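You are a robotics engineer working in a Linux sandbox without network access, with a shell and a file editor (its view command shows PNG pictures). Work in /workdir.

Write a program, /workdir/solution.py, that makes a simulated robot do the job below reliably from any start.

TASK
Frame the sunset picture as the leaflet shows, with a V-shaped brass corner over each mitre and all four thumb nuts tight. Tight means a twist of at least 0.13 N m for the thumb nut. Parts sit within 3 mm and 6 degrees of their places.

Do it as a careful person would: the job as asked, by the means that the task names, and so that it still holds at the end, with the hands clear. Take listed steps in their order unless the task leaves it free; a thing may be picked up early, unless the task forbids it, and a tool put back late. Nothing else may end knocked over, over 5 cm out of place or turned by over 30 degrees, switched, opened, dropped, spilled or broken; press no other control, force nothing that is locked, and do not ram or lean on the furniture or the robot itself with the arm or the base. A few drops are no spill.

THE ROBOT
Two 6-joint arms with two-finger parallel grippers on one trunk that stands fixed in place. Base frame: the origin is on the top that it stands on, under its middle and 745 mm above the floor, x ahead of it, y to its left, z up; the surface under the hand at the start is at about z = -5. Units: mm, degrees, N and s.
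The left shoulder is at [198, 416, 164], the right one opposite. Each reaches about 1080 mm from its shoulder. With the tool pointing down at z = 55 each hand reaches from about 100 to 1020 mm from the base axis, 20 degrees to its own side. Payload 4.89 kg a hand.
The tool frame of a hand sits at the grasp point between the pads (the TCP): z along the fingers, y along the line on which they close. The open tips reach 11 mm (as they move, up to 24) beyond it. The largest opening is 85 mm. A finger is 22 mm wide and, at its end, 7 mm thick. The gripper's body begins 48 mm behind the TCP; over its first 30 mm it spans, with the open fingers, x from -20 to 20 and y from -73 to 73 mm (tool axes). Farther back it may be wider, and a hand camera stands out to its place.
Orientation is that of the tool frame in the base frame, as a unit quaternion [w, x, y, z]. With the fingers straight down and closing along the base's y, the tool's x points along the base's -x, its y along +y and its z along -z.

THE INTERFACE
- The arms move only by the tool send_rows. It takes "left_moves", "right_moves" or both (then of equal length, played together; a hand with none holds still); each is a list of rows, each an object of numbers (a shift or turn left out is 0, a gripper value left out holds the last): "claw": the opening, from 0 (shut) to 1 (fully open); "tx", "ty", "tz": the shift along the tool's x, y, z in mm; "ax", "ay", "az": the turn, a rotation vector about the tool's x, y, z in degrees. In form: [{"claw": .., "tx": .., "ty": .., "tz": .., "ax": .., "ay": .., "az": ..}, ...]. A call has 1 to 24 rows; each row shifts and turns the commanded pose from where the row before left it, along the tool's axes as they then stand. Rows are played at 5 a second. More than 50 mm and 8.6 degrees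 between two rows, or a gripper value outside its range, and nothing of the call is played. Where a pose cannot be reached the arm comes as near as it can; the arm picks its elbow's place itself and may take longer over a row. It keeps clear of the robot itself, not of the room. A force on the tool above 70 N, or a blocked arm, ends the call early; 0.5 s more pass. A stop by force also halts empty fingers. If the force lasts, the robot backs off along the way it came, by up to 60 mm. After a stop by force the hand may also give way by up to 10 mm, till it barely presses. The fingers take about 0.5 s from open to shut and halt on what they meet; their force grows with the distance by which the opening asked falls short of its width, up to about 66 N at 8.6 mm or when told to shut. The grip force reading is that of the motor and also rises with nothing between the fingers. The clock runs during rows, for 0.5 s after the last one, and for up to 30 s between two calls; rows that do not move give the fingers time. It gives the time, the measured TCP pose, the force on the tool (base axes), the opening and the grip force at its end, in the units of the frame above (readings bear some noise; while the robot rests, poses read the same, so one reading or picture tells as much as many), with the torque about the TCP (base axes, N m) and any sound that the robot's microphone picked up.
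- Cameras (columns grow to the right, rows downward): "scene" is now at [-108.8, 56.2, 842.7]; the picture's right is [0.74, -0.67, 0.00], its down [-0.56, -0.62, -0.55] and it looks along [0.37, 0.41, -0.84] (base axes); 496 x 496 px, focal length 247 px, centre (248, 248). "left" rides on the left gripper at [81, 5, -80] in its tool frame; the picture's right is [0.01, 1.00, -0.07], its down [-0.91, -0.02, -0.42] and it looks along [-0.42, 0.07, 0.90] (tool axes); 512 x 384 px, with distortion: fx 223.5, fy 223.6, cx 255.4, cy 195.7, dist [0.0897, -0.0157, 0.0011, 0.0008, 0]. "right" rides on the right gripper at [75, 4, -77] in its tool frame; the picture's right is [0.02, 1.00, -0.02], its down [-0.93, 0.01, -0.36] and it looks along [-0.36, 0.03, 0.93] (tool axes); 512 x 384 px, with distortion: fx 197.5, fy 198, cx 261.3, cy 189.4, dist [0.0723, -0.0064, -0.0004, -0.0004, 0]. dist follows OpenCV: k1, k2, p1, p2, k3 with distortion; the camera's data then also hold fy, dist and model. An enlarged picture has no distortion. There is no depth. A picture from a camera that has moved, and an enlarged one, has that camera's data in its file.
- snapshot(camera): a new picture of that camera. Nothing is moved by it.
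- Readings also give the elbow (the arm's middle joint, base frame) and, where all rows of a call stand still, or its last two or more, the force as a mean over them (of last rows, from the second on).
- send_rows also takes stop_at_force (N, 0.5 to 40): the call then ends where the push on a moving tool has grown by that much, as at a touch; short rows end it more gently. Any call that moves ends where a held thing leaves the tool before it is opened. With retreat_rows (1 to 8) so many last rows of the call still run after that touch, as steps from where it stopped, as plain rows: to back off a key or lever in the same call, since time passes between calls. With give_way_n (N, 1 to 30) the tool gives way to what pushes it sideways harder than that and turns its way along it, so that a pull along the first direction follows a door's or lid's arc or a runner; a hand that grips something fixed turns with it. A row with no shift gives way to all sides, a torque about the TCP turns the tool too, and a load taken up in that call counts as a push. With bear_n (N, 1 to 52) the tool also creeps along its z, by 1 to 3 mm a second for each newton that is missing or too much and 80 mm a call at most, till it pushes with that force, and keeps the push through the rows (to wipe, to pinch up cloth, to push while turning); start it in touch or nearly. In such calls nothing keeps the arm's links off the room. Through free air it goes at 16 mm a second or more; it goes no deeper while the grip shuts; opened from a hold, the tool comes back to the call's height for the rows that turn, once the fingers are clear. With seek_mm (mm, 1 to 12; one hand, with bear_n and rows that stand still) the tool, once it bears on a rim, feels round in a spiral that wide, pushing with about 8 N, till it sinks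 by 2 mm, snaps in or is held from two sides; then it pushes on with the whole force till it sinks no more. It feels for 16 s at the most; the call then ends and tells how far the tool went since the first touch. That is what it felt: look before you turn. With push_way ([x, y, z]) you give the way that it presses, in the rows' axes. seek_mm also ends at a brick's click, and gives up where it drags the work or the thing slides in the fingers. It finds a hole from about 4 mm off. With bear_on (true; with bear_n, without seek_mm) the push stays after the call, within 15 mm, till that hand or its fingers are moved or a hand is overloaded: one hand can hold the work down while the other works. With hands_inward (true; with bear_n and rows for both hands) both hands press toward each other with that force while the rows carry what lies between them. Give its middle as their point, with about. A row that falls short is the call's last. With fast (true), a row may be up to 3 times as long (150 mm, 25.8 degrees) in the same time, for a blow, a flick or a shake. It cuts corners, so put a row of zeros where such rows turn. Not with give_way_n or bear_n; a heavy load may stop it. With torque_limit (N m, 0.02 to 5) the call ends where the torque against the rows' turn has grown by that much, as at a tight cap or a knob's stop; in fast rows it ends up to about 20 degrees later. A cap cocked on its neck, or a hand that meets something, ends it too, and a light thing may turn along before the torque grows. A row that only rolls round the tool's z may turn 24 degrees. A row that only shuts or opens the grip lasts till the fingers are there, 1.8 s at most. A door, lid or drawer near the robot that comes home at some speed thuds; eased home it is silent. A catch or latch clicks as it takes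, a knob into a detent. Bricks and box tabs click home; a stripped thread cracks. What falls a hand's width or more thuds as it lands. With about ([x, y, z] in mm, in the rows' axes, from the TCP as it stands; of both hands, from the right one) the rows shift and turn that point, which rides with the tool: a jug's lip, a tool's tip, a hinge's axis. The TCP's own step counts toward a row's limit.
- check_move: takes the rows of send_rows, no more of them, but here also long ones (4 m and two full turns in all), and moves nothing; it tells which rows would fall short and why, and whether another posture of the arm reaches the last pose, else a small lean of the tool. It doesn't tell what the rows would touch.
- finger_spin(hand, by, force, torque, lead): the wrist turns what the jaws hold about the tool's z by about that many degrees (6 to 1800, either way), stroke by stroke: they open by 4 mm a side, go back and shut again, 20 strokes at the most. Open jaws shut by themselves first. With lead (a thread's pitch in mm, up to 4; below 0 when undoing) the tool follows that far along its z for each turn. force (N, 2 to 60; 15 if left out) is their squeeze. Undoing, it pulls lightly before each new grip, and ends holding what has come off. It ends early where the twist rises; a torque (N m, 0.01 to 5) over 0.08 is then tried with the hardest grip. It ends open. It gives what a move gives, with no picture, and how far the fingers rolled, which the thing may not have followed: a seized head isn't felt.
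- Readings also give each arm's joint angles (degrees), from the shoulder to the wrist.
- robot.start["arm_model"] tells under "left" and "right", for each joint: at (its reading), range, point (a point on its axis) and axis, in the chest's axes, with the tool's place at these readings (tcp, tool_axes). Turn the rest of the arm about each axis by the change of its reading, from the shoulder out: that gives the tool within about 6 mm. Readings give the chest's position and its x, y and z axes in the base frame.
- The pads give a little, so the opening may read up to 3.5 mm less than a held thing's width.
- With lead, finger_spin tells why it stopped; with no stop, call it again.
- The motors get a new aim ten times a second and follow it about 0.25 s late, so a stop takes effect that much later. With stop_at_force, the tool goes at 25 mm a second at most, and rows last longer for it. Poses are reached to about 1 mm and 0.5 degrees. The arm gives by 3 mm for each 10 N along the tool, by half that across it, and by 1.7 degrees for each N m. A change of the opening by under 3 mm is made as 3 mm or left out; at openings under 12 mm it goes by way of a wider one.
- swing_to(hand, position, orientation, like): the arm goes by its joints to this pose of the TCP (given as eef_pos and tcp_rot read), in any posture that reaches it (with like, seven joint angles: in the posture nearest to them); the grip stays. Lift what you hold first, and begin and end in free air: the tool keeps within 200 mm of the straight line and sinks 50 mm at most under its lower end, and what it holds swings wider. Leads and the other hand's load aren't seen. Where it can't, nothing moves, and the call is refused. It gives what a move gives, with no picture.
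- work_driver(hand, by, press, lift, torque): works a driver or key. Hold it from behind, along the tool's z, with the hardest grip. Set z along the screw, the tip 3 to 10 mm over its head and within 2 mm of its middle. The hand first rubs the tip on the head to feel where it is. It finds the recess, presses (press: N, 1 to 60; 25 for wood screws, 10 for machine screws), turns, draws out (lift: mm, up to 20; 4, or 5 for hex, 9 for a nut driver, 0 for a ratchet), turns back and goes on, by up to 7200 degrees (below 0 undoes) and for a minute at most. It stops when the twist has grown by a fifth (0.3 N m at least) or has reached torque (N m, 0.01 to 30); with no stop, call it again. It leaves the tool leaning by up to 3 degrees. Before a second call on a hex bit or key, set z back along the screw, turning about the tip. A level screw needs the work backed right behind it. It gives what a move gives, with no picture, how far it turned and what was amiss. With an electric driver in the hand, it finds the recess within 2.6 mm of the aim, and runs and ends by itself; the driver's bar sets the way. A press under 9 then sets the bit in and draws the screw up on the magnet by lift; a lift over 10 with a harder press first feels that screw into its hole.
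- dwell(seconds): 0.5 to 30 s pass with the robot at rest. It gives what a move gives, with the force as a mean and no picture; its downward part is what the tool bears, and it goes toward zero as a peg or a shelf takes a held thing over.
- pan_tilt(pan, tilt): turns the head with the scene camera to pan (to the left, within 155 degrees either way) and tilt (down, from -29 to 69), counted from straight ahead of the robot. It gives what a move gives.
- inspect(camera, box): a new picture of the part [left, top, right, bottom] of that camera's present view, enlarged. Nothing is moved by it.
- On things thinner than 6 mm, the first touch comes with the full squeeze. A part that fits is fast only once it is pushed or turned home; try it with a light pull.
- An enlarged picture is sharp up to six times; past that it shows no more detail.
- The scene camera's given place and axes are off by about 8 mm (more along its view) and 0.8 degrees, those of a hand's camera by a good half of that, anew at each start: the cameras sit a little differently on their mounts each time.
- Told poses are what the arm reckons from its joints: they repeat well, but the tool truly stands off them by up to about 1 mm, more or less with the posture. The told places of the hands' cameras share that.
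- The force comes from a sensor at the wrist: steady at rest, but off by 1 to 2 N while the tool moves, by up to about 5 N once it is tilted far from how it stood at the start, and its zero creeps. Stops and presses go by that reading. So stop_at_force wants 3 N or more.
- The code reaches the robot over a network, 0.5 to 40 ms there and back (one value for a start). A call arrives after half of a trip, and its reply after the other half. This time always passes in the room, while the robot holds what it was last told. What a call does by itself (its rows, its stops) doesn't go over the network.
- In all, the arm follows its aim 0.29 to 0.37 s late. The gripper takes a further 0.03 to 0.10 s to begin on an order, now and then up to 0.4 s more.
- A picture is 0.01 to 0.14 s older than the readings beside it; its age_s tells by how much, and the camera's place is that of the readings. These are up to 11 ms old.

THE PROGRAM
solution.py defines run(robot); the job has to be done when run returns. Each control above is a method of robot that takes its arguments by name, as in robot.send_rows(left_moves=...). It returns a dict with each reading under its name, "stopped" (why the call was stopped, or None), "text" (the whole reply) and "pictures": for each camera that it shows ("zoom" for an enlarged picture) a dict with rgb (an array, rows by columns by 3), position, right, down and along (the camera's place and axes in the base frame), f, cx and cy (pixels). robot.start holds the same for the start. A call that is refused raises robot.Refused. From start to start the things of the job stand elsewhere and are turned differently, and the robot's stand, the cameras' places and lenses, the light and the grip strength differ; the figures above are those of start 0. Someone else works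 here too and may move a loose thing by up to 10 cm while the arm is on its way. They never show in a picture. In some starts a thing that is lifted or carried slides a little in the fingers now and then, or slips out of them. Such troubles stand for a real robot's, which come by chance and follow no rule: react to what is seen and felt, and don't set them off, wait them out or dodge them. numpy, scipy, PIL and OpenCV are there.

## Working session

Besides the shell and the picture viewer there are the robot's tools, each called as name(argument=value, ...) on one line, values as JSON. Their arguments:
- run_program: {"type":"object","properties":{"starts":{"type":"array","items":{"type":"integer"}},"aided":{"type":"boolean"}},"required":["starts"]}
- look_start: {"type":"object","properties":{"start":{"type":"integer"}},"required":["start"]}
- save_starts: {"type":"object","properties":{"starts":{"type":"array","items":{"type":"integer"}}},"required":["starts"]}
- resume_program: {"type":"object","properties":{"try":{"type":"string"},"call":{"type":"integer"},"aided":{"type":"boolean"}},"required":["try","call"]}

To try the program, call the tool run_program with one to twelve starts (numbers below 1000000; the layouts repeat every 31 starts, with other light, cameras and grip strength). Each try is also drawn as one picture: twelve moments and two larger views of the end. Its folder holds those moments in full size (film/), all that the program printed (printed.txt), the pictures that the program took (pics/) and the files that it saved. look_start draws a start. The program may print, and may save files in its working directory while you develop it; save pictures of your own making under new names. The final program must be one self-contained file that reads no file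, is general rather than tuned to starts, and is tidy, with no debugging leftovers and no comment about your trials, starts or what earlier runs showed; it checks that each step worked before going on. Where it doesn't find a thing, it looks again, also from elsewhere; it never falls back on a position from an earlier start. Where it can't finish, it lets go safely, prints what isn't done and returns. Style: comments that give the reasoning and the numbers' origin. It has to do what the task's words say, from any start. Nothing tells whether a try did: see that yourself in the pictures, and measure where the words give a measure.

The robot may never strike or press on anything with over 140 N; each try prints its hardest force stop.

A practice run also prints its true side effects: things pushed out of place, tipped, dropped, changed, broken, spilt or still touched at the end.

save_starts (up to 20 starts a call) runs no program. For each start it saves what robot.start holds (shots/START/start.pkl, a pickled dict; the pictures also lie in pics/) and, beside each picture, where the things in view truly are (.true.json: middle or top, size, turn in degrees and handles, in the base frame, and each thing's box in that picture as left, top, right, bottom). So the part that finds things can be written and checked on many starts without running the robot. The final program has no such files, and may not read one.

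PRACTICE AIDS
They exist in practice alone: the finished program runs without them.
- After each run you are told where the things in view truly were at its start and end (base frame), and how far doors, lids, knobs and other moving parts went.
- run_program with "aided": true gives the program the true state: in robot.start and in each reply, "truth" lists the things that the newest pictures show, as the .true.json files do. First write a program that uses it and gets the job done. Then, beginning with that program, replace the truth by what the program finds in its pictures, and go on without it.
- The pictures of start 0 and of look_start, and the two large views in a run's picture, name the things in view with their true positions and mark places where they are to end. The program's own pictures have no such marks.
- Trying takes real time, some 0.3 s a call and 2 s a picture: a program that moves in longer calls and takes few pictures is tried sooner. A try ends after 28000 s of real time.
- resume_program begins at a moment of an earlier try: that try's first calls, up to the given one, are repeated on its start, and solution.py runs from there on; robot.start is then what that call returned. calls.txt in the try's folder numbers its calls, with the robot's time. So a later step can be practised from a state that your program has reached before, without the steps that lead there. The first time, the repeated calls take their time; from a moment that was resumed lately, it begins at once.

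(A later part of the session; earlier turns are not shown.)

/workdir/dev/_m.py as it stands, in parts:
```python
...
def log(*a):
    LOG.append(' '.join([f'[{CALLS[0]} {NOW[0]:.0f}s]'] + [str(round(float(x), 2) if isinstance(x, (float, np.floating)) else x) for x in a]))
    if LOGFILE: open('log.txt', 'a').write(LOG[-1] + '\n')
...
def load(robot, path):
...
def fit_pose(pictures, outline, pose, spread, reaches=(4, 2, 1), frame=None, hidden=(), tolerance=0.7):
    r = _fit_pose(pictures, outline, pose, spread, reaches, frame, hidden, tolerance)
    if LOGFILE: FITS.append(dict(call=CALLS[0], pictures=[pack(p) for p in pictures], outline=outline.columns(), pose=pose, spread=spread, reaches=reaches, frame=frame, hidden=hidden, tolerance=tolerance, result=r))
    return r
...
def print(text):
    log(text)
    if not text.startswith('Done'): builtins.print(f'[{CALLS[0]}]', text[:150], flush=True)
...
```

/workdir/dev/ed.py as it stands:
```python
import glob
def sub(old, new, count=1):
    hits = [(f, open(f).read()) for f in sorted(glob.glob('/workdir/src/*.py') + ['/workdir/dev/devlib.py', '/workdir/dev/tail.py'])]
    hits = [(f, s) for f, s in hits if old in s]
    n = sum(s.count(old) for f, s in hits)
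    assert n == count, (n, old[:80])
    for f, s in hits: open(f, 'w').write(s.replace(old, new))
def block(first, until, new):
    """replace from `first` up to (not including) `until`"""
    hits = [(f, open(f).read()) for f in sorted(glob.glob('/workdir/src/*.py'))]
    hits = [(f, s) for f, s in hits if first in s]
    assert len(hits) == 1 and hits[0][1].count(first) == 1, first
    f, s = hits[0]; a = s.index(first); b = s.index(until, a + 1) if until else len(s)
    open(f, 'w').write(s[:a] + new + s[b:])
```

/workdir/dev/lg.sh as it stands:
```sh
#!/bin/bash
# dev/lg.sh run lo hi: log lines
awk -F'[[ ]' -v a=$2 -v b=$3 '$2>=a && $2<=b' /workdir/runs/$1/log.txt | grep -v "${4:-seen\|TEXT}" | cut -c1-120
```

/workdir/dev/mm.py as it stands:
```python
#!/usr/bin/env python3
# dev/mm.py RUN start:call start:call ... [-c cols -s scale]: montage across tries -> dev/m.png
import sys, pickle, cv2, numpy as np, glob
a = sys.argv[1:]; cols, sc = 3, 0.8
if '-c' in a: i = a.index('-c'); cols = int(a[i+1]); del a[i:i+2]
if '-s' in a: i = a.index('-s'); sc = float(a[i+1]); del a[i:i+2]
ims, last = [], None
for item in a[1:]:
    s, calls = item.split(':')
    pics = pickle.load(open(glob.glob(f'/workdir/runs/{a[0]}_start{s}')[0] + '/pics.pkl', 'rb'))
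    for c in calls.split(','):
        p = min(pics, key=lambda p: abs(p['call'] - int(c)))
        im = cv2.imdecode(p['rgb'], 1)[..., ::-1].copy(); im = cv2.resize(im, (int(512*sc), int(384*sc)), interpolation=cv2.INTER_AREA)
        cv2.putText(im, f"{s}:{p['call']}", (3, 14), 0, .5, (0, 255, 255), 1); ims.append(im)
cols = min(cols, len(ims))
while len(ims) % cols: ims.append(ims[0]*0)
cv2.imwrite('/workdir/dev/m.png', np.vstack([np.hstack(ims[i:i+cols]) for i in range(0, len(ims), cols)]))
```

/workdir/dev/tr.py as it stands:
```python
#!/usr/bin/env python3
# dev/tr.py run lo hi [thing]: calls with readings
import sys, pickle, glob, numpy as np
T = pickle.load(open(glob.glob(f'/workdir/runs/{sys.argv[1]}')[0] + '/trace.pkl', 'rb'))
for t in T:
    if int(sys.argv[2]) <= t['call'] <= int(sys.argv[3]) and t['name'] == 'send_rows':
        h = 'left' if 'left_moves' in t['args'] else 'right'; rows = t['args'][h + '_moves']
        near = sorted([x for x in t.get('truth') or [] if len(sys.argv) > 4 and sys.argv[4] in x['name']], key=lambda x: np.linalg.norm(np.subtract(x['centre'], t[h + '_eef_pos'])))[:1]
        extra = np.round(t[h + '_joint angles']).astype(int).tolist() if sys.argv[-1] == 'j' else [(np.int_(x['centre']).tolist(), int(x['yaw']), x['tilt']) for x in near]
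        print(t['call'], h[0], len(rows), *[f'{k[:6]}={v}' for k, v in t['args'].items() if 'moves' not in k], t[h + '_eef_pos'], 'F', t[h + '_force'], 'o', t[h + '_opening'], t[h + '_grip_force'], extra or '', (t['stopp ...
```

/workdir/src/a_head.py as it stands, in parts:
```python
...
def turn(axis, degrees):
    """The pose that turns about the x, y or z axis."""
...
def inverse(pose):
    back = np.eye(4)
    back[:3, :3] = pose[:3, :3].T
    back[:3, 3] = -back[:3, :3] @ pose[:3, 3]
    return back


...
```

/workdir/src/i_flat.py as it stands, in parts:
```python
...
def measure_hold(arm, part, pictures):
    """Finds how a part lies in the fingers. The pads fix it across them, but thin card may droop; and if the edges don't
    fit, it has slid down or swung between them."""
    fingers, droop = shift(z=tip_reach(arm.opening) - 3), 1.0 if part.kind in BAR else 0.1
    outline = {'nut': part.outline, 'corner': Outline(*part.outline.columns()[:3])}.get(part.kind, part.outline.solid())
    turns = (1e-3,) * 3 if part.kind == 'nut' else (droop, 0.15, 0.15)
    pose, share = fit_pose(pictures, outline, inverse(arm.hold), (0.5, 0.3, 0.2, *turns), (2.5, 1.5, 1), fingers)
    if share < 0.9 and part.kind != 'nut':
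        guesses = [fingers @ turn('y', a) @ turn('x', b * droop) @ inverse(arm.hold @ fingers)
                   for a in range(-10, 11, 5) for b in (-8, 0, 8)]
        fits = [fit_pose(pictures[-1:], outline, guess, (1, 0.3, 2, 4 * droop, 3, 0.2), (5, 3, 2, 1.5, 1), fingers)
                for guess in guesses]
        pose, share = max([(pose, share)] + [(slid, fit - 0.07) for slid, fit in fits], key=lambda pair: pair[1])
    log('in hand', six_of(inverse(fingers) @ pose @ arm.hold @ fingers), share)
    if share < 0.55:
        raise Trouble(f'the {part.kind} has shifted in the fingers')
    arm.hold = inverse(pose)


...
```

View /workdir/dev/m.png

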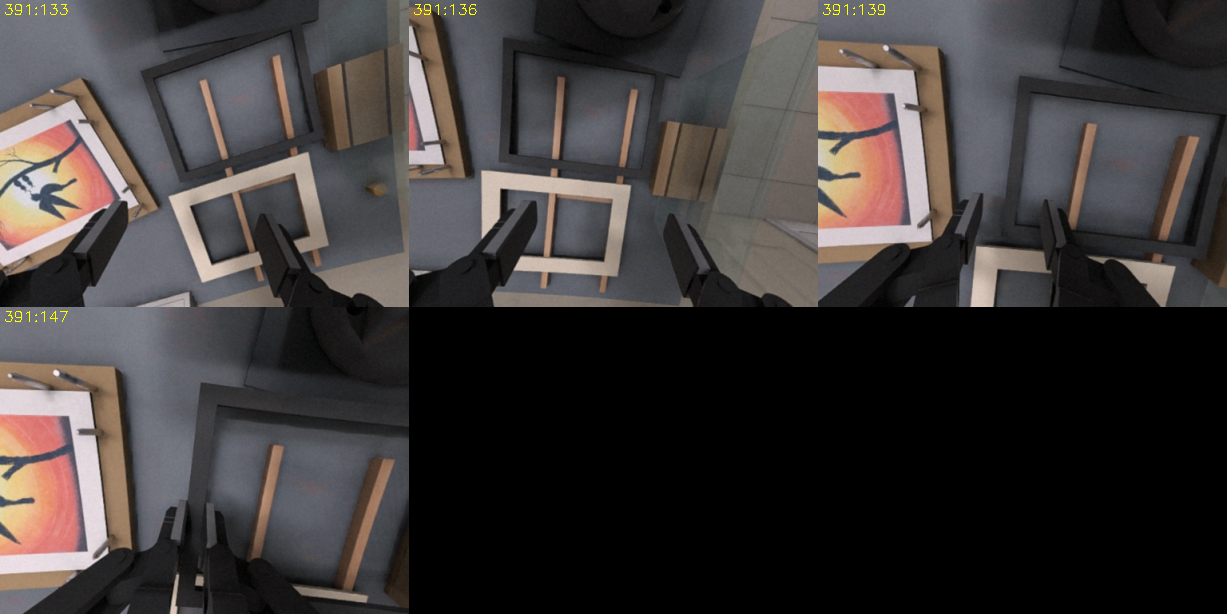

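```bash
cd /workdir; python - <<'EOF'
exec(open('dev/ed.py').read())
sub("""        guesses = [fingers @ turn('y', a) @ turn('x', b * droop) @ inverse(arm.hold @ fingers)
                   for a in range(-10, 11, 5) for b in (-8, 0, 8)]
        fits = [fit_pose(pictures[-1:], outline, guess, (1, 0.3, 2, 4 * droop, 3, 0.2), (5, 3, 2, 1.5, 1), fingers)
""","""        guesses = [fingers @ turn('y', swing) @ inverse(arm.hold @ fingers) for swing in range(-10, 11, 5)]
        fits = [fit_pose(pictures[-1:], outline, guess, (1, 0.3, 2, droop, 3, 0.2), (5, 3, 2, 1.5, 1), fingers)
""",1)
EOF
dev/lg.sh 049_start385 145 172 | cut -c1-110 | grep -v "plan";  dev/lg.sh 049_start385 725 880 | cut -c1-110 | grep -v "wiggle\|twist"
```

```text
[150 284s] panel [-0.78  0.28 -0.77] 0.45
[153 289s] panel [-0.75  4.53 -0.88] 0.99
[159 297s] panel [-0.04 -0.31  0.17] 0.99
[160 299s] in hand [ 0.5  -0.21 -0.09  0.02  0.11  0.01] 0.96
[162 303s] short 4.44 [-0.4  0.2  0.9]
[166 311s] touch -2.16 30
[169 318s] touch -1.86 15
[170 320s] Trouble with the spacer: the spacer does not lie flat on the panel.
[725 1261s] measure nut [-1.19  0.86  0.    0.    0.    0.  ] 0.52
[725 1261s] plan nut left lean 0 [12.58 12.44 10.6  12.6 ]
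[730 1270s] measure nut [-0.95  0.1  -0.    0.    0.    0.  ] 0.65
[734 1272s] measure nut [-0.68  0.   -0.    0.    0.   -0.  ] 0.56
[736 1274s] grip nut 20.1 18.59
[746 1289s] panel [ 0.79 -0.24 -0.09] 0.98
[747 1289s] stud [-0.02  0.18] 0.87
[748 1292s] in hand [-1.09 -0.94 -0.13  0.   -0.   -0.  ] 0.71
[750 1294s] short 3.13 [-0.7  0.3  0. ]
[754 1308s] Trouble with a thumb nut: the nut does not go down.
[763 1330s] panel [-1.01  0.26  0.08] 0.93
[766 1332s] panel [0.34 0.03 0.  ] 0.92
[766 1332s] plan nut left lean 0 [12.55 12.6  10.6  12.44]
[770 1336s] measure nut [ 0.89 -0.26  0.   -0.    0.    0.  ] 0.59
[770 1336s] plan nut left lean 0 [12.6  12.6  10.6  12.44]
[774 1341s] measure nut [ 0.46  1.31 -0.    0.   -0.   -0.  ] 0.46
[774 1341s] Trouble with a thumb nut: the nut has moved.
[778 1345s] panel [-0.5  -0.09 -0.02] 0.9
[781 1348s] panel [ 0.09 -0.18  0.01] 0.9
[781 1348s] plan nut left lean 0 [12.6  12.6  10.6  12.44]
[788 1358s] bore 0.01
[788 1358s] measure nut [-2.18  0.22 -0.    0.    0.   -0.  ] 0.56
[788 1358s] fetch nut 4.0
[794 1370s] spot [431.6 241.9  -7.3 149.    0. ] 0.99
[798 1378s] straddle nut 19.11 -0.3
[799 1379s] grip nut 18.9 18.9
[807 1395s] plan nut left lean 0 [12.6  12.6  10.6  12.44]
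[814 1401s] bore -0.03
[814 1401s] measure nut [-0.64 -0.77 -0.    0.    0.   -0.  ] 0.53
[818 1406s] lies [(90, -178, 1664), (0, 138, 1476), (180, 129, 1434)]
[818 1406s] turn 90 left -5.87
[818 1406s] fetch nut 4.0
[824 1415s] spot [240.6 190.2  -7.3 149.    0. ] 0.99
[828 1424s] straddle nut 13.35 -0.35
[829 1424s] grip nut 13.2 13.2
[832 1432s] Trouble with a thumb nut: the left arm: stopped in row 11 (left hand): the force on the tool passe
[840 1445s] panel [ 0.13 -0.05  0.01] 0.92
[843 1447s] panel [0.02 0.02 0.  ] 0.92
[843 1447s] plan nut left lean 0 [12.6  12.44 10.6  12.54]
[850 1453s] bore 0.02
[850 1453s] measure nut [-1.35 -0.37 -0.    0.   -0.    0.  ] 0.44
[850 1453s] fetch nut 4.0
[856 1462s] spot [250.6 190.   -7.3 -31.    0. ] 0.99
[860 1471s] straddle nut 13.65 0.05
[861 1472s] grip nut 13.5 13.5
[868 1485s] plan nut right lean 0 [10.6  12.6  12.44 12.54]
[880 1509s] bore 0.03
[880 1509s] measure nut [-1.88 -0.41 -0.    0.   -0.    0.  ] 0.5
```

```bash
cd /workdir; cat src/j_nuts.py; cat src/k_fallen.py
```

```text
# ---------------------------------------------------------------------------------------------------------------------
# Tightening the nuts

# Single readings of the twist scatter by 0.03 N m, so means count: the more readings, the nearer their mean may be to the
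# 0.13 asked. From about 0.2 on, weak fingers slip or the whole frame turns.
TIGHT = ((2, 0.32), (4, 0.24), (8, 0.19), (12, 0.17))


def over_stud(cell, place):
    """The tool on a stud's axis. With the tips 3.5 mm over the brass, the pads cover the nut on its whole way down."""
    return shift(*place[:3, 3]) @ shift(z=3.5 + tip_reach(2 * NUT_RADIUS * cell.scale)) @ DOWN


def stroke_range(cell, arm, tool, room=3):
    """The widest range of the last joint in which the hand can turn about the tool's axis, or None if that is small."""
    joints = arm.chain.solve(lying(*tool[:3, 3], cell.heading(arm, tool[:3, 3])) @ DOWN)
    if joints is None or 3 * arm.chain.slack(joints) < room:
        return None
    runs = [[]]
    for angle in range(-165, 166, 15):
        joints[5] = arm.chain.roll_sign * angle
        if cell.clearance(arm, joints, parked=True) > room + 5:
            runs[-1].append(angle)
        else:
            runs.append([])
    run = max(runs, key=len)
    return (run[0], run[-1]) if len(run) > 7 else None


def twist(arm, width, room, force):
    """Turns on with about this grip force, 2 degrees at a time. True once the nut is tight, False if it runs freely."""
    zeros, twists = [], []
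    for _ in range(4):
        arm.play([arm.aim])
        zeros.append(arm.torque[2])
    for squeeze in (2.5, 5.5, 9):  # no harder than need be: hard pads chatter on the knurl, which shakes the frame along
        arm.grip(width - squeeze)
        if arm.reading('grip_force') > force:
            break
    for _ in range(int(room / 2)):
        arm.play([arm.aim @ turn('z', 2)] * 2)
        twists.append(arm.torque[2] - np.mean(zeros))
        if any(len(twists) >= count and np.mean(twists[-count:]) > enough for count, enough in TIGHT):
            log('twists', squeeze, arm.reading('grip_force'), np.array(twists))
            return True
        if len(twists) >= 16 and np.mean(twists[-8:]) < 0.04:
            break
    log('twists', squeeze, arm.reading('grip_force'), np.array(twists))
    return False


def tighten(cell, nut):
    """Runs a nut down in strokes with a light grip, and then tightens it. It has about 8 turns to go."""
    width, tool = grip_width(nut), over_stud(cell, nut.pose)
    ranges = [(arm, stroke_range(cell, arm, tool)) for arm in cell.arms]
    arm, span = next((pair for pair in ranges if pair[1]), (None, None))
    if arm is None:
        raise Trouble('neither hand can turn this nut')
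    cell.change_to(arm)
    joints = arm.chain.solve(lying(*tool[:3, 3], cell.heading(arm, tool[:3, 3])) @ DOWN)
    joints[5] = arm.chain.roll_sign * np.clip(arm.chain.roll_sign * arm.joints[5], *span)
    tool = arm.chain.forward(joints)
    cell.travel(arm, shift(z=30) @ tool, opening=width + 10)
    if arm.lower(tool, step=4) and arm.pose[2, 3] > tool[2, 3] + 2:
        raise Trouble('the fingers met something beside the nut')
    turned, force = 0, 33
    while turned < 12 * 360 and not nut.done:
        arm.roll(span[0], advance=round(arm.aim[2, 3] - tool[2, 3], 1))
        arm.grip(width - 2.5)
        if abs(arm.opening - width) > 1.7:
            raise cell.unseat(nut, 'is not on its stud')
        stiff = arm.roll(span[1], advance=1.2, torque_limit=0.08)  # the advance presses the nut into its thread
        turned += arm.chain.roll_sign * arm.joints[5] - span[0]
        log('stroke', round(turned), stiff, arm.opening, arm.force, arm.torque[2])
        arm.grip(width + 8)
        if stiff:
            arm.roll(span[0], advance=round(arm.aim[2, 3] - tool[2, 3], 1))
            nut.done, force = twist(arm, width, min(span[1] - span[0], 80), force), force + 8
            turned += arm.chain.roll_sign * arm.joints[5] - span[0]
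            arm.grip(width + 8)
    arm.rise(45)
    if not nut.done:
        raise Trouble('the nut does not get tight')


def slide_frame(cell):
    """Slides the frame by one of its rails, if a stud stands so close to a base that no hand can turn a nut on it."""
    studs = [turns[0] for turns in cell.free_seats('nut')] + [nut.seat for nut in cell.seated('nut') if not nut.done]

    @functools.lru_cache(maxsize=None)
    def workable(x, y, z, room):
        return any(stroke_range(cell, arm, over_stud(cell, shift(x, y, z)), room) for arm in cell.arms)

    def all_workable(pose, room, grid):
        return all(workable(*np.round((pose @ stud)[:2, 3] / grid) * grid, round((pose @ stud)[2, 3]), room) for stud in studs)

    pictures = find_panel_again(cell, cell.working)  # it may have turned along with the last nut
    if all_workable(cell.panel.pose, 6, 1):
        return
    start = cell.panel.pose
    mat = Map(pictures, [likeness(tones_of(cell, picture), MAT) for picture in pictures], *search_area(cell, 0, start[:3, 3]), 4)
    things = mat.points[(mat.values < 0.5) & (cell.panel.distance(mat.points, axes=2) > 15)]
    moves = []
    for x, y, yaw in itertools.product(range(-140, 141, 10), range(-140, 141, 10), range(-24, 25, 8)):
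        moves.append((np.hypot(x, y) + abs(yaw), start @ lying(x, y, 0, yaw)))
    plans = []
    for cost, goal in sorted(moves, key=lambda move: move[0]):
        if plans and cost > -best_first(plans)[0][0]:
            break
        if all_workable(goal, 14, 5):
            swept = np.min([Part('panel', between(start, goal, share), cell.scale).distance(things, axes=2)
                            for share in (0.25, 0.5, 0.75, 1)], axis=0)
            for arm, rail in itertools.product(cell.arms, cell.seated(*RAIL_HALF)):
                for grip, extra in grips_of(rail, 0)[:2]:
                    if cell.ease(arm, [pose @ rail.seat @ grip for pose in (shift(z=40) @ start, start, goal)]) > 8:
                        extra += 20 * (arm is not cell.working) + 2 * (rail.kind == 'short rail')
                        plans.append((-cost - extra - 4 * np.sum(swept < 10), arm, rail, grip, goal))
    if not plans:
        raise Trouble('there is no place for the frame at which all its nuts can be turned')
    _, arm, rail, grip, goal = best_first(plans)[0]
    log('slide', best_first(plans)[0][0], arm.name, rail.kind, six_of(inverse(start) @ goal))
    cell.change_to(arm)
    hold, width = rail.seat @ grip, grip_width(rail)
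    cell.travel(arm, shift(z=25) @ start @ hold, opening=width + 10)
    if arm.lower(start @ hold) and arm.pose[2, 3] > (start @ hold)[2, 3] + 2.5:
        raise Trouble('the fingers met something beside the rail')
    arm.grip(0)
    hold, count = inverse(start) @ arm.aim, int(max(apart(start, goal)[0] / 4, apart(start, goal)[1] / 2)) + 1
    arm.play([between(start, goal, (i + 1) / count) @ hold for i in range(count)], stop_at_force=25)
    log('slid', arm.force, arm.torque)
    cell.set_panel(lying(*(arm.pose @ inverse(hold))[:2, 3], start[2, 3], yaw_of(arm.pose @ inverse(hold))))
    arm.grip(width + 8)
    arm.rise(40)
    find_panel_again(cell, arm)
    if not all_workable(cell.panel.pose, 6, 1):
        raise Trouble('the frame did not slide far enough')


def screw_on(cell):
    slide_frame(cell)
    if all(nut.done for nut in cell.seated('nut')):
        put_flat(cell, 'nut')
    tighten(cell, cell.seated('nut')[-1])


# ---------------------------------------------------------------------------------------------------------------------
# Parts that have fallen, or lie where they cannot be taken, are brought to a clear place and turned right side up.

LEANING, ON_SIDE, OVERTURNED, ON_BACK = 49, 90, 180, 270  # rolls about x; a rail leans on its lip or lies on its back
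LEANING_WIDTH = 33.7  # of the rail's 26 x 22 mm section at that roll
NUT_LEANS = (50, -30)  # of the tool, before and after it turns a nut; any farther, the camera would touch the mat


def upright_tool(frame, height, opening):
    """The tool pointing down a frame's z axis, with its tips at this height."""
    return frame @ shift(z=height + tip_reach(opening)) @ DOWN


def nut_tool(height, lean):
    """The tool's pose for turning a nut of this height. The pads take it with their lower corner, to clear the mat."""
    return upright_tool(lying(0, 0, height / 2, -90) @ turn('y', lean) @ shift(x=-4), -3, 2 * NUT_RADIUS)


def clear_spot(cell, arm, part, grip):
    """A bare place on the mat for a part, with room for the leaning hand that may have to turn it over there."""
    half = part.boxes[..., :2].max((0, 1)) - part.boxes[..., :2].mean((0, 1)) + (20, 35)
    needed, tools = ground_grid(np.eye(4), *(np.arange(-h, h, 5) for h in half)).reshape(-1, 3), [grip]
    if part.kind in RAIL_HALF:
        needed = np.r_[needed, ground_grid(np.eye(4), np.arange(-30, 31, 5), np.arange(-160, -40, 5)).reshape(-1, 3)]
        tools += [upright_tool(shift(z=20) @ turn('x', 60), 0, 0)]
    elif part.kind == 'nut':
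        tools += [nut_tool(NUT_HEIGHT, lean) for lean in NUT_LEANS]
    pictures = cell.view(arm, part.centre, 420) + cell.view(arm, apply(cell.leaflet, [*KIT[:2], 0]), 420)
    mat = Map(pictures, [likeness(tones_of(cell, picture), MAT) for picture in pictures], *search_area(cell, 0, None), 5)
    mat.values[part.distance(mat.points, axes=2) < 8] = 0.8
    for other in {cell.panel, *cell.parts} - {part}:
        mat.values[other.distance(mat.points, axes=2) < 8] = -3
    mat.values -= np.float32(np.linalg.norm(mat.points - cell.panel.centre, axis=2) / 2e4)  # best near the frame
    spots = [spot for yaw in range(0, 360, 15) for spot in mat.slide(needed, NOTHING, [yaw], 0.7)[:12]]
    for mark, spot in best_first(spots):
        if (cell.ease(arm, [spot @ tool for tool in tools]) > 12
                and min(hand_room(cell, part, spot @ tool, 30, cell.table) for tool in tools) > 5):
            log('spot', P(spot), mark)
            return spot
    raise Trouble(f'there is no clear place for the {part.kind}')


def rough_grips(cell, part):
    """(mark, arm, grip, opening) for a part whose pose is only roughly known: wide, and down to what it lies on. A
    leaning rail is 8 mm wider than a standing one, and may be seen 7 mm off."""
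    places, spare, grips = [np.eye(4)], (18, 10), []
    if part.kind in RAIL_HALF:
        places, spare = [shift(x * RAIL_HALF[part.kind], 0, -14 * part.scale) for x in (0, -0.4, 0.4)], (28, 16)
    for arm, lean, place in itertools.product(cell.arms, (0, 15, 30), places):
        for grip, _ in grips_of(part, lean):
            tool = part.pose @ place @ grip
            ease = cell.ease(arm, [tool, shift(z=60) @ tool])
            cost = max(12 - ease, 0) + lean / 3 + abs((place @ grip)[0, 3]) / 10 + 2 * (arm is not cell.working)
            for more in spare if ease > 0 else ():
                room = hand_room(cell, part, tool, grip_width(part) + more, part.pose[2, 3])
                grips.append((min(room, 4) + (more - spare[0] - cost) / 10, arm, place @ grip, grip_width(part) + more))
    return best_first(grips)


def drag(cell, part, way):
    """Draws a part along, pressing on its top: the pads grip better than the mat does. False if it is out of reach."""
    top = apply(part.pose, np.r_[part.boxes[0].mean(0)[:2], part.boxes[0, 1, 2]])
    start = lying(*top + way / 8, np.degrees(np.arctan2(way[1], way[0])))
    arm, tools = fingertips(cell, [start, shift(*way) @ start], (90, 270))
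    if tools:
        log('shove', way)
        cell.travel(arm, shift(z=40) @ tools[0], opening=0)
        arm.lower(shift(z=-25) @ tools[0], force=3)
        arm.play([shift(*share * way - [0, 0, 1]) @ arm.aim for share in np.linspace(0, 1, 9)], stop_at_force=20)
        arm.rise(45)
        part.pose = shift(*way) @ part.pose
    return bool(tools)


def clear_of_base(cell, part):
    """Draws a part away from a base that overhangs its edge, where no hand gets down. True if it did."""
    spoke = nearest_spoke(cell, apply(part.pose, part.outline.points))
    return np.linalg.norm(spoke) < BULGE + 15 and drag(cell, part, np.r_[30 * unit(spoke), 0])


def shove(cell, part):
    """Draws a part away from what keeps the fingers off it."""
    def room(way):
        points = apply(shift(*way) @ part.pose, part.hull()[part.hull()[:, 2] > 0])
        return np.min([other.distance(points) for other in (cell.panel, *cell.parts) if other is not part], 0).clip(None, 25).mean()

    ways = [apply(turn('z', angle + 10 * cell.attempt), [30, 0, 0]) for angle in range(0, 360, 30)]
    if not any(drag(cell, part, way) for way in sorted(ways, key=lambda way: -room(way / 3) - room(way))):
        raise cell.forget(part, 'is out of reach')


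def straddle(cell, arm, tool, opening, width, deeper):
    """Lowers the fingers on either side of a part, so much deeper than this pose unless they touch what it lies on. They
    then back off by what they will advance in shutting."""
    cell.travel(arm, shift(z=50) @ tool, opening)
    if arm.lower(shift(z=-deeper) @ tool, force=3, step=4):
        arm.line(shift(z=0.7 + tip_reach(width) - tip_reach(opening)) @ arm.aim)


def set_down(cell, arm, part, pose):
    """Lowers the held part through this pose till it touches, and draws the opened fingers off it."""
    cell.travel(arm, shift(z=25) @ pose @ arm.hold)
    arm.lower(shift(z=-80) @ arm.aim, force=3)
    arm.held, part.pose = None, lying(*pose[:2, 3], cell.table, yaw_of(pose))
    cell.parts.insert(0, part)
    arm.grip(max(arm.opening + 4, 13))
    arm.grip(arm.opening + 4)
    arm.line(arm.aim @ shift(z=-30), 5)
    arm.rise(40)


def fetch(cell, part):
    """Brings a part to a clear place on the mat, or first draws it clear of what is in the fingers' way."""
    if cell.attempt % 2 == 0 and clear_of_base(cell, part):
        return None
    grips = rough_grips(cell, part)
    log('fetch', part.kind, grips and grips[0][0])
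    if not grips or grips[0][0] < (-3, -0.5)[cell.attempt % 2] or part.kind in BAR:  # a tight grip is tried every other time
        return shove(cell, part)
    _, arm, grip, opening = grips[0]
    spot = clear_spot(cell, arm, part, grip)
    straddle(cell, arm, part.pose @ grip, opening, grip_width(part), 22)  # its height is known to about 17 mm
    arm.grip(0)
    log('straddle', part.kind, arm.opening / part.scale, apply(arm.pose, [0, 0, tip_reach(arm.opening)])[2] - cell.table)
    if not 11.5 * part.scale < arm.opening < 1.4 * grip_width(part):  # a rail's foot will do, but not a bar of a rest
        if apply(arm.pose, [0, 0, tip_reach(arm.opening)])[2] < cell.table + 10:
            raise cell.forget(part, 'was not between the fingers')
        let_go(cell, arm)  # they have landed on something beside it
        return shove(cell, part)
    lowest = lying(*part.pose[:2, 3], cell.table, yaw_of(part.pose))  # it is carried as if it had reached to the table
    take_up(cell, arm, part, arm.opening, lowest)
    cell.spot = spot
    set_down(cell, arm, part, spot)


def solids_of(part):
    """Convex bodies (their corner points) that make up a nut, or a rail's foot and top."""
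    if part.kind == 'nut':
        rings = ((0, NUT_RADIUS - 0.4), DOME[::-1], (NUT_HEIGHT - 0.3, 3))
        return [part.scale * np.concatenate([circle(0, 0, z, radius, count=20).points for z, radius in rings])]
    return [part.scale * np.array([(end * (RAIL_HALF[part.kind] - RAIL_OUT + y), y, z)
                                   for end in (-1, 1) for y in (inner, RAIL_OUT) for z in (low, RAIL_HEIGHT)])
            for inner, low in ((RAIL_OUT - RAIL_FOOT, 0), (-RAIL_IN, RAIL_HEIGHT - RAIL_LIP))]


def resting(part, roll):
    """The pose of a part that is rolled about its x axis, from the point of the table under its middle."""
    _, y, z = apply(turn('x', roll), np.concatenate(solids_of(part))).T
    return shift(0, -(y.min() + y.max()) / 2, -z.min()) @ turn('x', roll)


def how_it_lies(cell, arm, part):
    """(roll, place) at which a part best covers its shape in pictures: from two sides for a rail, from above for a nut.

    The ends of a nut on its side look alike, so it is taken to lie as a turn on the clear place leaves it. If it was
    the other way round, it gets right side up in three turns instead of one."""
    pictures, nut, solids = [], part.kind == 'nut', solids_of(part)
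    sides = [[(yaw, 40), (yaw + 180, -10), (yaw, 28), (yaw + 180, 2)] for yaw in yaw_of(part.pose) + np.array([90, -90])]
    for directions in [None] if nut else sides:
        seen = cell.view(arm, part.centre, 220, directions) or cell.view(arm, part.centre, 220)
        pictures += [cell.enlarge(arm, picture, part.bodies(), 20) for picture in seen]
    tones = [tones_of(cell, picture) for picture in pictures]
    images = [picture.clear * (brassiness(tone) - 0.5 if nut else 0.5 - likeness(tone, MAT))
              for tone, picture in zip(tones, pictures)]

    def cover(pose):
        masks = [np.zeros(image.shape, np.uint8) for image in images]
        for (picture, mask), solid in itertools.product(zip(pictures, masks), solids):
            cv2.fillConvexPoly(mask, cv2.convexHull(np.int32(8 * picture.project(apply(pose, solid))[0])), 1, shift=3)
        return sum(image[mask > 0].sum() for image, mask in zip(images, masks))

    fits = []
    for roll, yaw in ([(0, 0), (OVERTURNED, 0), (ON_SIDE, -45), (ON_SIDE, 45)] if nut
                      else itertools.product((0, LEANING, OVERTURNED, ON_BACK), (0, 180))):
        place, rest = lying(*part.centre[:2], cell.table, yaw_of(cell.spot if nut else part.pose) + yaw), resting(part, roll)
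        for step in np.kron([[3], [1], [0.3]], np.diag([1, 1, 0, 0, 0, 4 if nut else 0.5])[[1, 0, 5]]):
            poses = [place @ motion(k * step) for k in range(-3, 4)]
            mark, place = best_first((cover(pose @ rest), pose) for pose in poses)[0]
        fits.append((mark, roll, place))
    log('lies', [(roll, round(yaw_of(place)), round(float(mark))) for mark, roll, place in best_first(fits)[:3]])
    _, roll, place = best_first(fits)[0]
    if nut and roll != ON_SIDE:
        part.pose = place = lying(*place[:3, 3], yaw_of(cell.spot))
        roll = OVERTURNED * any(shows_bore(picture, part) for picture in pictures)
    return roll, place


def turning_moves(cell, part, roll):
    """The width by which a part at this roll is taken, and the ways (tool from its place, its new pose) to turn it on."""
    s = part.scale
    if part.kind == 'nut':  # nearly a quarter turn; it tips the rest of the way
        tool = nut_tool((2 * NUT_RADIUS if roll == ON_SIDE else NUT_HEIGHT) * s, NUT_LEANS[0])
        return 2 * NUT_RADIUS * s, [(tool, cell.spot @ resting(part, roll + NUT_LEANS[1] - NUT_LEANS[0]))]
    if roll == LEANING:
        # Held by its two outermost edges and turned upright, it has a finger 9 mm under its foot. So it is stood on the
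        # pane, its middle 11 mm from a free edge and the finger outside the panel. It stands from -2 to 7 degrees.
        seats = [turns[0] for kind in RAIL_HALF for turns in cell.free_seats(kind)]
        return LEANING_WIDTH * s, [
            (upright_tool(lying(end * 52 * s, 0, 0, flip), 1, LEANING_WIDTH * s),
             cell.panel.pose @ seat @ lying(0, -14 * s, (RAIL_HEIGHT - RAIL_LIP) * s, 90 * end) @ turn('x', 2))
            for seat in seats for end in (-1, 1) for flip in (0, 180)]
    # Held by the flange that stands up, it is set on its edge, 7 degrees past its balance, and falls on from there.
    aside, width, tipped = (7, RAIL_LIP, 329) if roll == ON_BACK else (-7, RAIL_FOOT, 236)
    return width * s, [(upright_tool(lying(0, aside * s, 0, flip), 16 * s, width), cell.spot @ resting(part, tipped))
                       for flip in (0, 180)]


def set_right(cell, part):
    """True if a part lies right side up on the clear place. If not, it is brought one step nearer to that."""
    if cell.spot is None or np.linalg.norm((part.pose - cell.spot)[:2, 3]) > 50:
        fetch(cell, part)
        return False
    if part.kind == 'corner':  # its two faces are alike
        return True
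    roll, place = how_it_lies(cell, cell.working, part)
    part.pose = place @ resting(part, 0)
    if not roll:
        return True
    if roll == LEANING:
        find_panel_again(cell, cell.working)
    (width, moves), options = turning_moves(cell, part, roll), []
    for arm, (tool, pose) in itertools.product(cell.arms, moves):
        grip = inverse(resting(part, roll)) @ tool
        ease = min(min(cell.ease(arm, [end, shift(z=50) @ end], apply(inverse(grip), part.hull())),
                       4 * hand_room(cell, part, end, width + 8, cell.table)) for end in (place @ tool, pose @ grip))
        options.append((min(ease, 12), arm, tool, grip, pose))
    ease, arm, tool, grip, pose = best_first(options)[0]
    log('turn', roll, arm.name, ease)
    if ease > 0:
        cell.change_to(arm)
        straddle(cell, arm, place @ tool, width + 12, width, 4 * (roll == LEANING))
        take_up(cell, arm, part, width, place @ resting(part, roll))
        set_down(cell, arm, part, pose)
    else:
        fetch(cell, part)
    return False
```

```bash
cd /workdir; python dev/tr.py 049_start385 722 760 "nut" | cut -c1-170 ; python dev/tr.py 049_start385 825 836 "nut" | cut -c1-170; python dev/mm.py 049 385:725,730,734,748,770,774 2>&1 | tail -2
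```

```text
722 l 8 [500.4, 259.6, 144.9] F [-1.4, 0.4, -1.1] o 85.2 0.0 [([485, 333, -1], 174, 0)] 
723 l 1 [500.3, 259.5, 144.8] F [-1.2, 0.5, -1.2] o 85.2 0.0 [([485, 333, -1], 174, 0)] 
726 l 24 [438.5, 310.5, 84.2] F [0.0, 0.7, -0.8] o 50.4 0.1 [([485, 333, -1], 174, 0)] 
727 l 1 [439.1, 310.4, 55.4] F [-0.7, 1.1, -0.5] o 50.4 0.1 [([485, 333, -1], 174, 0)] 
728 l 1 [438.9, 310.5, 55.3] F [-0.8, 0.9, -0.5] o 50.4 0.0 [([485, 333, -1], 174, 0)] 
731 l 1 [437.8, 310.8, 36.7] F [0.1, 0.8, -0.9] o 28.5 0.0 [([485, 333, -1], 174, 0)] 
732 l 1 [438.0, 310.8, 36.9] F [0.3, 0.9, -1.1] o 28.5 0.0 [([485, 333, -1], 174, 0)] 
735 l 5 stop_a=4.0 [438.4, 310.9, 20.4] F [-0.9, 0.3, -0.7] o 28.5 0.1 [([485, 333, -1], 174, 0)] 
736 l 1 [438.5, 311.1, 20.3] F [-0.6, 0.0, -1.0] o 20.1 30.7 [([485, 333, -1], 174, 0)] 
737 l 5 [438.5, 310.3, 60.5] F [-0.8, 0.7, -0.6] o 20.1 31.2 [([485, 333, -1], 174, 0)] 
738 l 24 [360.8, 262.0, 91.7] F [-0.5, 0.8, -1.3] o 20.1 31.4 [([485, 333, -1], 174, 0)] 
739 l 17 [306.1, 240.0, 88.0] F [-0.3, -0.5, -1.2] o 20.1 31.1 [([485, 333, -1], 174, 0)] 
740 l 1 [306.1, 240.0, 88.0] F [-0.4, -0.2, -1.1] o 20.1 30.9 [([485, 333, -1], 174, 0)] 
743 l 7 [298.6, 148.7, 87.9] F [0.2, 0.3, -1.5] o 20.1 30.7 [([485, 333, -1], 174, 0)] 
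744 l 1 [298.6, 148.7, 88.0] F [0.3, 0.5, -1.5] o 20.1 30.5 [([485, 333, -1], 174, 0)] 
748 l 7 [344.7, 219.7, 87.5] F [-0.9, 0.3, -1.0] o 20.1 30.8 [([485, 333, -1], 174, 0)] 
749 l 1 [346.0, 220.3, 71.4] F [-0.8, 0.2, -0.1] o 20.1 30.8 [([485, 333, -1], 174, 0)] 
750 l 4 stop_a=4.0 [346.4, 220.1, 68.1] F [-0.7, 0.3, 0.0] o 19.5 31.3 [([485, 333, -1], 174, 0)] row 4: the force on the tool changed by as mu
751 l 15 bear_n=4 [346.3, 220.2, 68.1] F [-1.6, 0.4, 2.8] o 19.5 30.8 [([485, 333, -1], 174, 0)] 
752 l 15 bear_n=4 [346.2, 219.8, 68.1] F [-0.8, 1.0, 2.6] o 19.5 30.5 [([485, 333, -1], 174, 0)] 
753 l 15 bear_n=4 [346.5, 219.8, 68.1] F [-1.0, -0.7, 2.4] o 19.5 30.4 [([485, 333, -1], 174, 0)] 
754 l 15 bear_n=4 [346.6, 219.7, 68.1] F [1.0, -1.0, 3.8] o 19.5 31.0 [([485, 333, -1], 174, 0)] 
755 l 2 [346.4, 219.8, 68.1] F [0.5, -1.1, 4.2] o 19.5 30.9 [([485, 333, -1], 174, 0)] 
756 l 24 [404.4, 268.4, 88.6] F [-0.3, 0.1, -1.6] o 19.5 30.8 [([485, 333, -1], 174, 0)] 
757 l 17 [438.6, 309.4, 61.9] F [-0.6, 0.5, -1.0] o 19.5 31.0 [([485, 333, -1], 174, 0)] 
758 l 15 stop_a=4.0 [439.1, 309.3, 20.4] F [-0.5, -0.1, -0.2] o 19.5 30.8 [([485, 333, -1], 174, 0)] row 15: the force on the tool changed by as m
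759 l 1 [439.1, 309.3, 20.4] F [-0.8, -0.4, -0.5] o 29.7 0.1 [([485, 333, -1], 174, 0)] 
760 l 5 [438.8, 309.2, 70.5] F [-0.7, 0.2, -0.5] o 29.7 0.1 [([485, 333, -1], 174, 0)] 
825 l 9 [431.6, 241.4, 69.9] F [-0.9, -0.1, -0.2] o 36.9 0.0 [([485, 333, -1], 174, 0)] 
826 l 18 stop_a=3 [431.7, 241.5, 15.0] F [-0.4, 0.6, 0.1] o 36.9 0.0 [([485, 333, -1], 174, 0)] row 16: the force on the tool changed by as m
827 l 1 [431.8, 241.3, 16.9] F [-0.5, 0.3, -0.7] o 36.9 0.0 [([485, 333, -1], 174, 0)] 
828 l 1 [431.8, 241.3, 16.8] F [-0.5, 0.4, -0.3] o 13.2 31.1 [([485, 333, -1], 174, 0)] 
829 l 1 [431.8, 241.3, 16.8] F [-0.3, 0.2, -0.5] o 13.2 30.6 [([485, 333, -1], 174, 0)] 
830 l 5 [431.7, 241.4, 56.9] F [-0.6, 0.1, -2.0] o 13.2 30.7 [([485, 333, -1], 174, 0)] 
831 l 10 [241.0, 190.4, 41.1] F [-0.9, -0.3, -0.6] o 13.2 30.8 [([485, 333, -1], 174, 0)] 
832 l 24 stop_a=3 [241.1, 190.0, 16.3] F [-0.2, 0.4, -1.0] o 13.2 31.0 [([485, 333, -1], 174, 0)] row 11: the force on the tool passed its limi
833 l 2 [241.2, 190.0, 16.3] F [-1.3, 0.8, -0.5] o 13.2 31.1 [([485, 333, -1], 174, 0)] 
834 l 10 [431.8, 241.7, 60.4] F [-0.9, 0.4, -1.2] o 13.2 30.7 [([485, 333, -1], 174, 0)] 
835 l 16 stop_a=4.0 [431.8, 241.5, 16.6] F [-0.1, 0.8, -0.2] o 13.2 30.7 [([485, 333, -1], 174, 0)] row 16: the force on the tool changed by as m
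836 l 1 [431.8, 241.5, 16.5] F [-0.6, 0.6, -1.0] o 23.7 0.0 [([485, 333, -1], 174, 0)] 
```

View /workdir/dev/m.png

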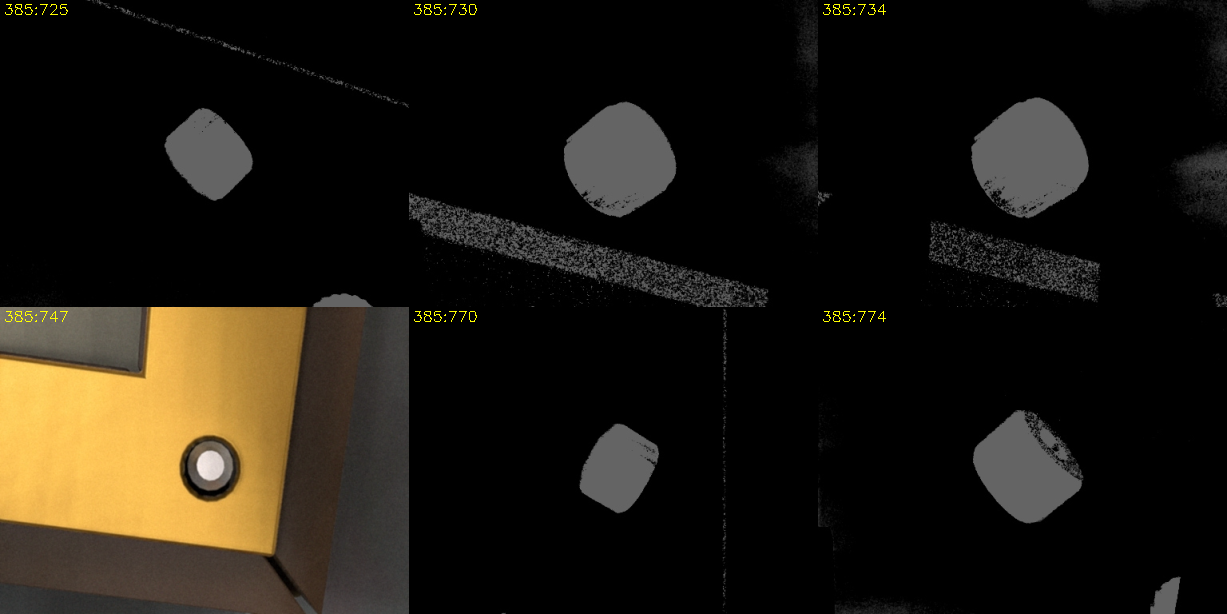

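```bash
cd /workdir; ls runs/049_start385/ | tr '\n' ' '; python - <<'EOF'
import pickle,glob,re,numpy as np
T=pickle.load(open('runs/049_start385/trace.pkl','rb'))
last={}
for t in T:
    for x in t.get('truth') or []:
        if 'nut' in x['name'] or 'thumb' in x['name']:
            k=(x['name'],tuple(np.int_(x['centre'])//8),x['tilt']//10)
            if k not in last and t['call']<730: last[k]=1; print(t['call'],x['name'],x['centre'],x['tilt'])
for f in sorted(glob.glob('runs/04[0-9]_start*/trace.pkl')):
    try: T=pickle.load(open(f,'rb'))
    except Exception as e: continue
    for t in T:
        if t['stopped'] and 'passed its' in t['stopped']:
            print(f[5:17],t['call'],{k:v for k,v in t['args'].items() if 'moves' not in k},t['stopped'][:140])
sh=[]
for f in sorted(glob.glob('runs/04[1369]_start*/log.txt')):
    L=open(f).read().split('\n')
    for i,l in enumerate(L):
        if 'measure nut' in l and 'plan nut' in L[i-1] and 'plan nut' in L[i+1]: sh.append((float(l.split()[-1]),f[5:17],l.split()[0]))
sh.sort(); print(len(sh),sh[:14])
EOF
```

```text
calls.txt film film.png fits.pkl log.txt pics pics.pkl printed.txt solution.py state_0.pkl state_1.pkl state_10.pkl state_11.pkl state_12.pkl state_13.pkl state_14.pkl state_15.pkl state_16.pkl state_17.pkl state_18.pkl state_19.pkl state_2.pkl state_20.pkl state_3.pkl state_4.pkl state_5.pkl state_6.pkl state_7.pkl state_8.pkl state_9.pkl trace.pkl 1 thumb nut [476.0, 495.0, -1.0] 0
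1 thumb nut [423.0, 462.0, -1.0] 0
1 thumb nut [485.0, 333.0, -1.0] 0
553 thumb nut [426.0, 461.0, -1.0] 0
043_start320 685 {} stopped in row 7 (left hand): the force on the tool passed its limit at 96 N (the readings are from after the stop); the commanded pose is n
049_start385 832 {'stop_at_force': 3} stopped in row 11 (left hand): the force on the tool passed its limit at 94 N (the readings are from after the stop); the commanded pose is 
0 []
```

```bash
cd /workdir; python - <<'EOF'
import pickle,glob,re,numpy as np,json
T=pickle.load(open('runs/049_start385/trace.pkl','rb'))
print([(x['name'],np.int_(x['centre']).tolist(),x['tilt']) for x in T[0]['truth'] if 'rail' not in x['name']])
print([(x['name'],np.int_(x['centre']).tolist(),x['tilt']) for t in T if t['call']==723 for x in t['truth'] if 'nut' in x['name']])
sh=[]
for f in sorted(glob.glob('runs/04[1369]_start*/log.txt')):
    L=[l for l in open(f).read().split('\n') if 'seen' not in l and 'TEXT' not in l]
    for i,l in enumerate(L):
        if 'measure nut' in l and 'plan nut' in L[i-1] and 'plan nut' in L[i+1]: sh.append((float(l.split()[-1]),f[5:17],l.split()[0]))
sh.sort(); print(len(sh),sh[:14])
EOF
grep -n "nut" runs/049_start385/log.txt | head -12 | cut -c1-140
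```

```text
[('frame back panel', [292, 380, 16], 0), ('sunset picture', [312, 823, 72], 90), ('black spacer', [312, 699, 6], 0), ('cream window mount', [491, 662, 5], 0), ('clear pane', [312, 867, 72], 90), ('brass corner', [112, -9, 7], 0), ('brass corner', [188, -10, 7], 0), ('brass corner', [261, -9, 7], 0), ('brass corner', [347, -10, 7], 0), ('thumb nut', [476, 495, -1], 0), ('thumb nut', [423, 462, -1], 0), ('thumb nut', [485, 333, -1], 0)]
[('thumb nut', [476, 495, -1], 0), ('thumb nut', [426, 461, -1], 0), ('thumb nut', [485, 333, -1], 0)]
142 [(0.52, '049_start385', '[725'), (0.59, '049_start385', '[770'), (0.63, '046_start362', '[881'), (0.73, '046_start362', '[894'), (0.76, '046_start362', '[795'), (0.78, '049_start375', '[787'), (0.88, '046_start360', '[535'), (0.88, '049_start375', '[695'), (0.9, '046_start366', '[487'), (0.9, '046_start366', '[641'), (0.91, '043_start330', '[759'), (0.92, '043_start330', '[672'), (0.92, '046_start360', '[817'), (0.92, '046_start360', '[919')]
19:[56 85s]    seen nut [431.9 318.9  -7.3  -3.8   0. ] 0.55
20:[56 85s]    seen nut [472.9 494.2  -7.3  -5.9   0. ] 0.55
21:[56 85s]    seen nut [484.1 332.   -7.3   0.4   0. ] 0.52
22:[56 85s]    seen nut [420.3 461.1  -7.3  -1.7   0. ] 0.52
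23:[56 85s]    seen nut [ 335.5 -160.5   -7.3   14.1    0. ] 0.14
296:[710 1230s] STEP 16 a thumb nut
298:[716 1241s]    seen nut [431.9 318.9  -7.3  -4.2   0. ] 0.79
299:[716 1241s]    seen nut [484.5 332.1  -7.3  40.    0. ] 0.79
300:[716 1241s]    seen nut [425.9 460.9  -7.3   0.    0. ] 0.74
301:[716 1241s]    seen nut [475.9 494.9  -7.3  -2.1   0. ] 0.69
302:[717 1241s] measure nut [ 1.4   1.54 -0.    0.   -0.    0.  ] 1.0
303:[717 1241s] fetch nut -3.99
```

```bash
cd /workdir; sed -n 1,45p src/d_parts.py | cut -c1-170; cat dev/inject.py | head -70; cat dev/bi.sh
```

```text
# ---------------------------------------------------------------------------------------------------------------------
# The parts. Sizes were measured from calibrated close-ups, for a 200 x 150 picture; a kit is these times one scale.

PANEL = (119.0, 94.0, 13.0)  # half length, half width, thickness
SHEET = (100.0, 75.0)  # half length and half width of picture, spacer, mount and pane; the pins leave 0.5 mm round them
THICKNESS = {'picture': 3.0, 'spacer': 5.0, 'mount': 3.0, 'pane': 3.0}
LEVEL = {'picture': 0.0, 'spacer': 3.0, 'mount': 8.0, 'pane': 11.0}  # of each sheet's underside over the panel
RACK = (50.0, 39.5, 26.0)  # half length, half width and height of the rack in which picture and pane stand
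SLOT_GAP, SLOT_FLOOR = 45.0, 6.0  # between its two slots, and the height of their bottom
BAR = {'spacer': 12.0, 'mount': 23.0}  # from the outer edge to the window
STUD = (103.0, 78.0, 35.5)  # place and height of a threaded stud; a pin stands 32 mm from it along either side
PIN_GAP, PIN_HEIGHT = 32.0, 27.0  # the pins taper from 5 to 2 mm at the top, so they catch what is within 1.7 mm
RAIL_HALF = {'long rail': 118.5, 'short rail': 93.5}
RAIL_OUT, RAIL_IN = 16.0, 10.0  # from the holes' line to the outer and the inner edge
RAIL_HEIGHT, RAIL_LIP, RAIL_FOOT = 22.0, 8.0, 12.0  # its section is an L: the thickness of its lip and of its foot
LEG_HALF, LEG_END, BRASS = 8.75, 43.75, 4.0  # a corner's leg: half its width, knee hole to its end, thickness
NUT_RADIUS, NUT_HEIGHT, DOME = 9.4, 13.5, (8.6, 11.0)  # the dome: its rim's radius and height
ORDER = ('picture', 'spacer', 'mount', 'pane', 'long rail', 'short rail', 'corner', 'nut')
UPRIGHT = ('picture', 'pane')  # these stand in the rack
LEAFLET_SLOPE = 54.0  # degrees from the level; it is 400 to 440 mm wide and up to 280 high


@functools.lru_cache(maxsize=None)
def shape_of(kind):
    """A part's outline and the boxes (low and high corner) that hold it, in its own frame.

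    That frame lies in the underside: in the middle for the sheets and a nut, between the holes of a rail (y outward),
    in the knee hole of a corner (legs along -x and -y). The panel's lies in its top."""
    if kind == 'panel':
        a, b, thickness = PANEL
        studs = [((x - 3, y - 3, 0), (x + 3, y + 3, STUD[2])) for x, y in rectangle(*STUD[:2])]
        pins = [((x - 3, y - 3, 0), (x + 3, y + 3, PIN_HEIGHT))
                for x, y in rectangle(STUD[0] - PIN_GAP, STUD[1]) + rectangle(STUD[0], STUD[1] - PIN_GAP)]
        return polygon(rectangle(a, b), 0, thickness), [((-a, -b, -thickness), (a, b, 0)), *studs, *pins]
    if kind == 'rack':
        a, b, top = RACK
        return polygon(rectangle(a, b), top, top), [((-a, -b, 0), (a, b, top))]
    if kind in THICKNESS:
        (a, b), top = SHEET, THICKNESS[kind]
        outline = polygon(rectangle(a, b), top, top)
        if kind not in BAR:
            return outline, [((-a, -b, 0), (a, b, top))]
        c, d = a - BAR[kind], b - BAR[kind]
        return (outline + polygon(rectangle(c, d)[::-1], top, top),
# practice only: lets parts fall on purpose, to try the recovery
FUSE = [None]; RNG = [None]
_send, _take_up, _carry_out = Arm.send, take_up, carry_out
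ARMED = [False]
def send(self, rows, **options):
    if self.held and FUSE[0] is not None and not options:
        k = int(max(0, FUSE[0]) / 0.2)
        if k < len(rows):
            FUSE[0] = None; was = self.opening
            rows = [dict(r) for r in rows[:k + 3]] + [{}] * max(0, k + 3 - len(rows)); rows[k]['claw'] = max(was + 5, 12.5) / 85
            _send(self, [r or {'tx': 0} for r in rows]); self.reset_aim(); log('DROPPED', self.held.kind, P(self.pose))
            raise Trouble('dropped')
        FUSE[0] -= 0.2 * len(rows) + 0.5
    elif options: FUSE[0] = None
    return _send(self, rows, **options)
Arm.send = send
def take_up(cell, arm, part, width, pose):
    if ARMED[0]: FUSE[0] = RNG[0].uniform(0.6, 7.5 if part.kind in UPRIGHT else 5.0); ARMED[0] = False
    _take_up(cell, arm, part, width, pose)
def carry_out(cell, name, *a):
    if RNG[0] is None: RNG[0] = np.random.default_rng(int(abs(sum(START[0]['pictures']['scene']['position'])) * 10) + SEED)
    ARMED[0] = RNG[0].random() < max([p for k, p in CHANCE.items() if k in name and 'find' not in name] or [0]); FUSE[0] = None
    ok = _carry_out(cell, name, *a)
    if not ok: print(f'FAILED {name}')
    return ok or any(k in name for k in GO_ON)
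_tighten = tighten
def tighten(cell, nut):
    if CHANCE.get("tighten"): return _tighten(cell, nut)
    nut.done = True
def print(text):
    log(text)
    if 'FAILED' in text or 'NOT' in text: builtins.print(f'[{CALLS[0]}]', text[:150], flush=True)
#!/bin/bash
# dev/bi.sh "CHANCE dict" [last step] [seed]
cd /workdir; { cat src/z_main.py dev/devlib.py dev/tail.py dev/inject.py; echo "CHANCE = $1; LAST = ${2:-99}; SEED = ${3:-0}; GO_ON = (); ATTEMPTS = 7; RESUME = None"; } > dev/_m.py; ./build.sh dev/_m.py
```

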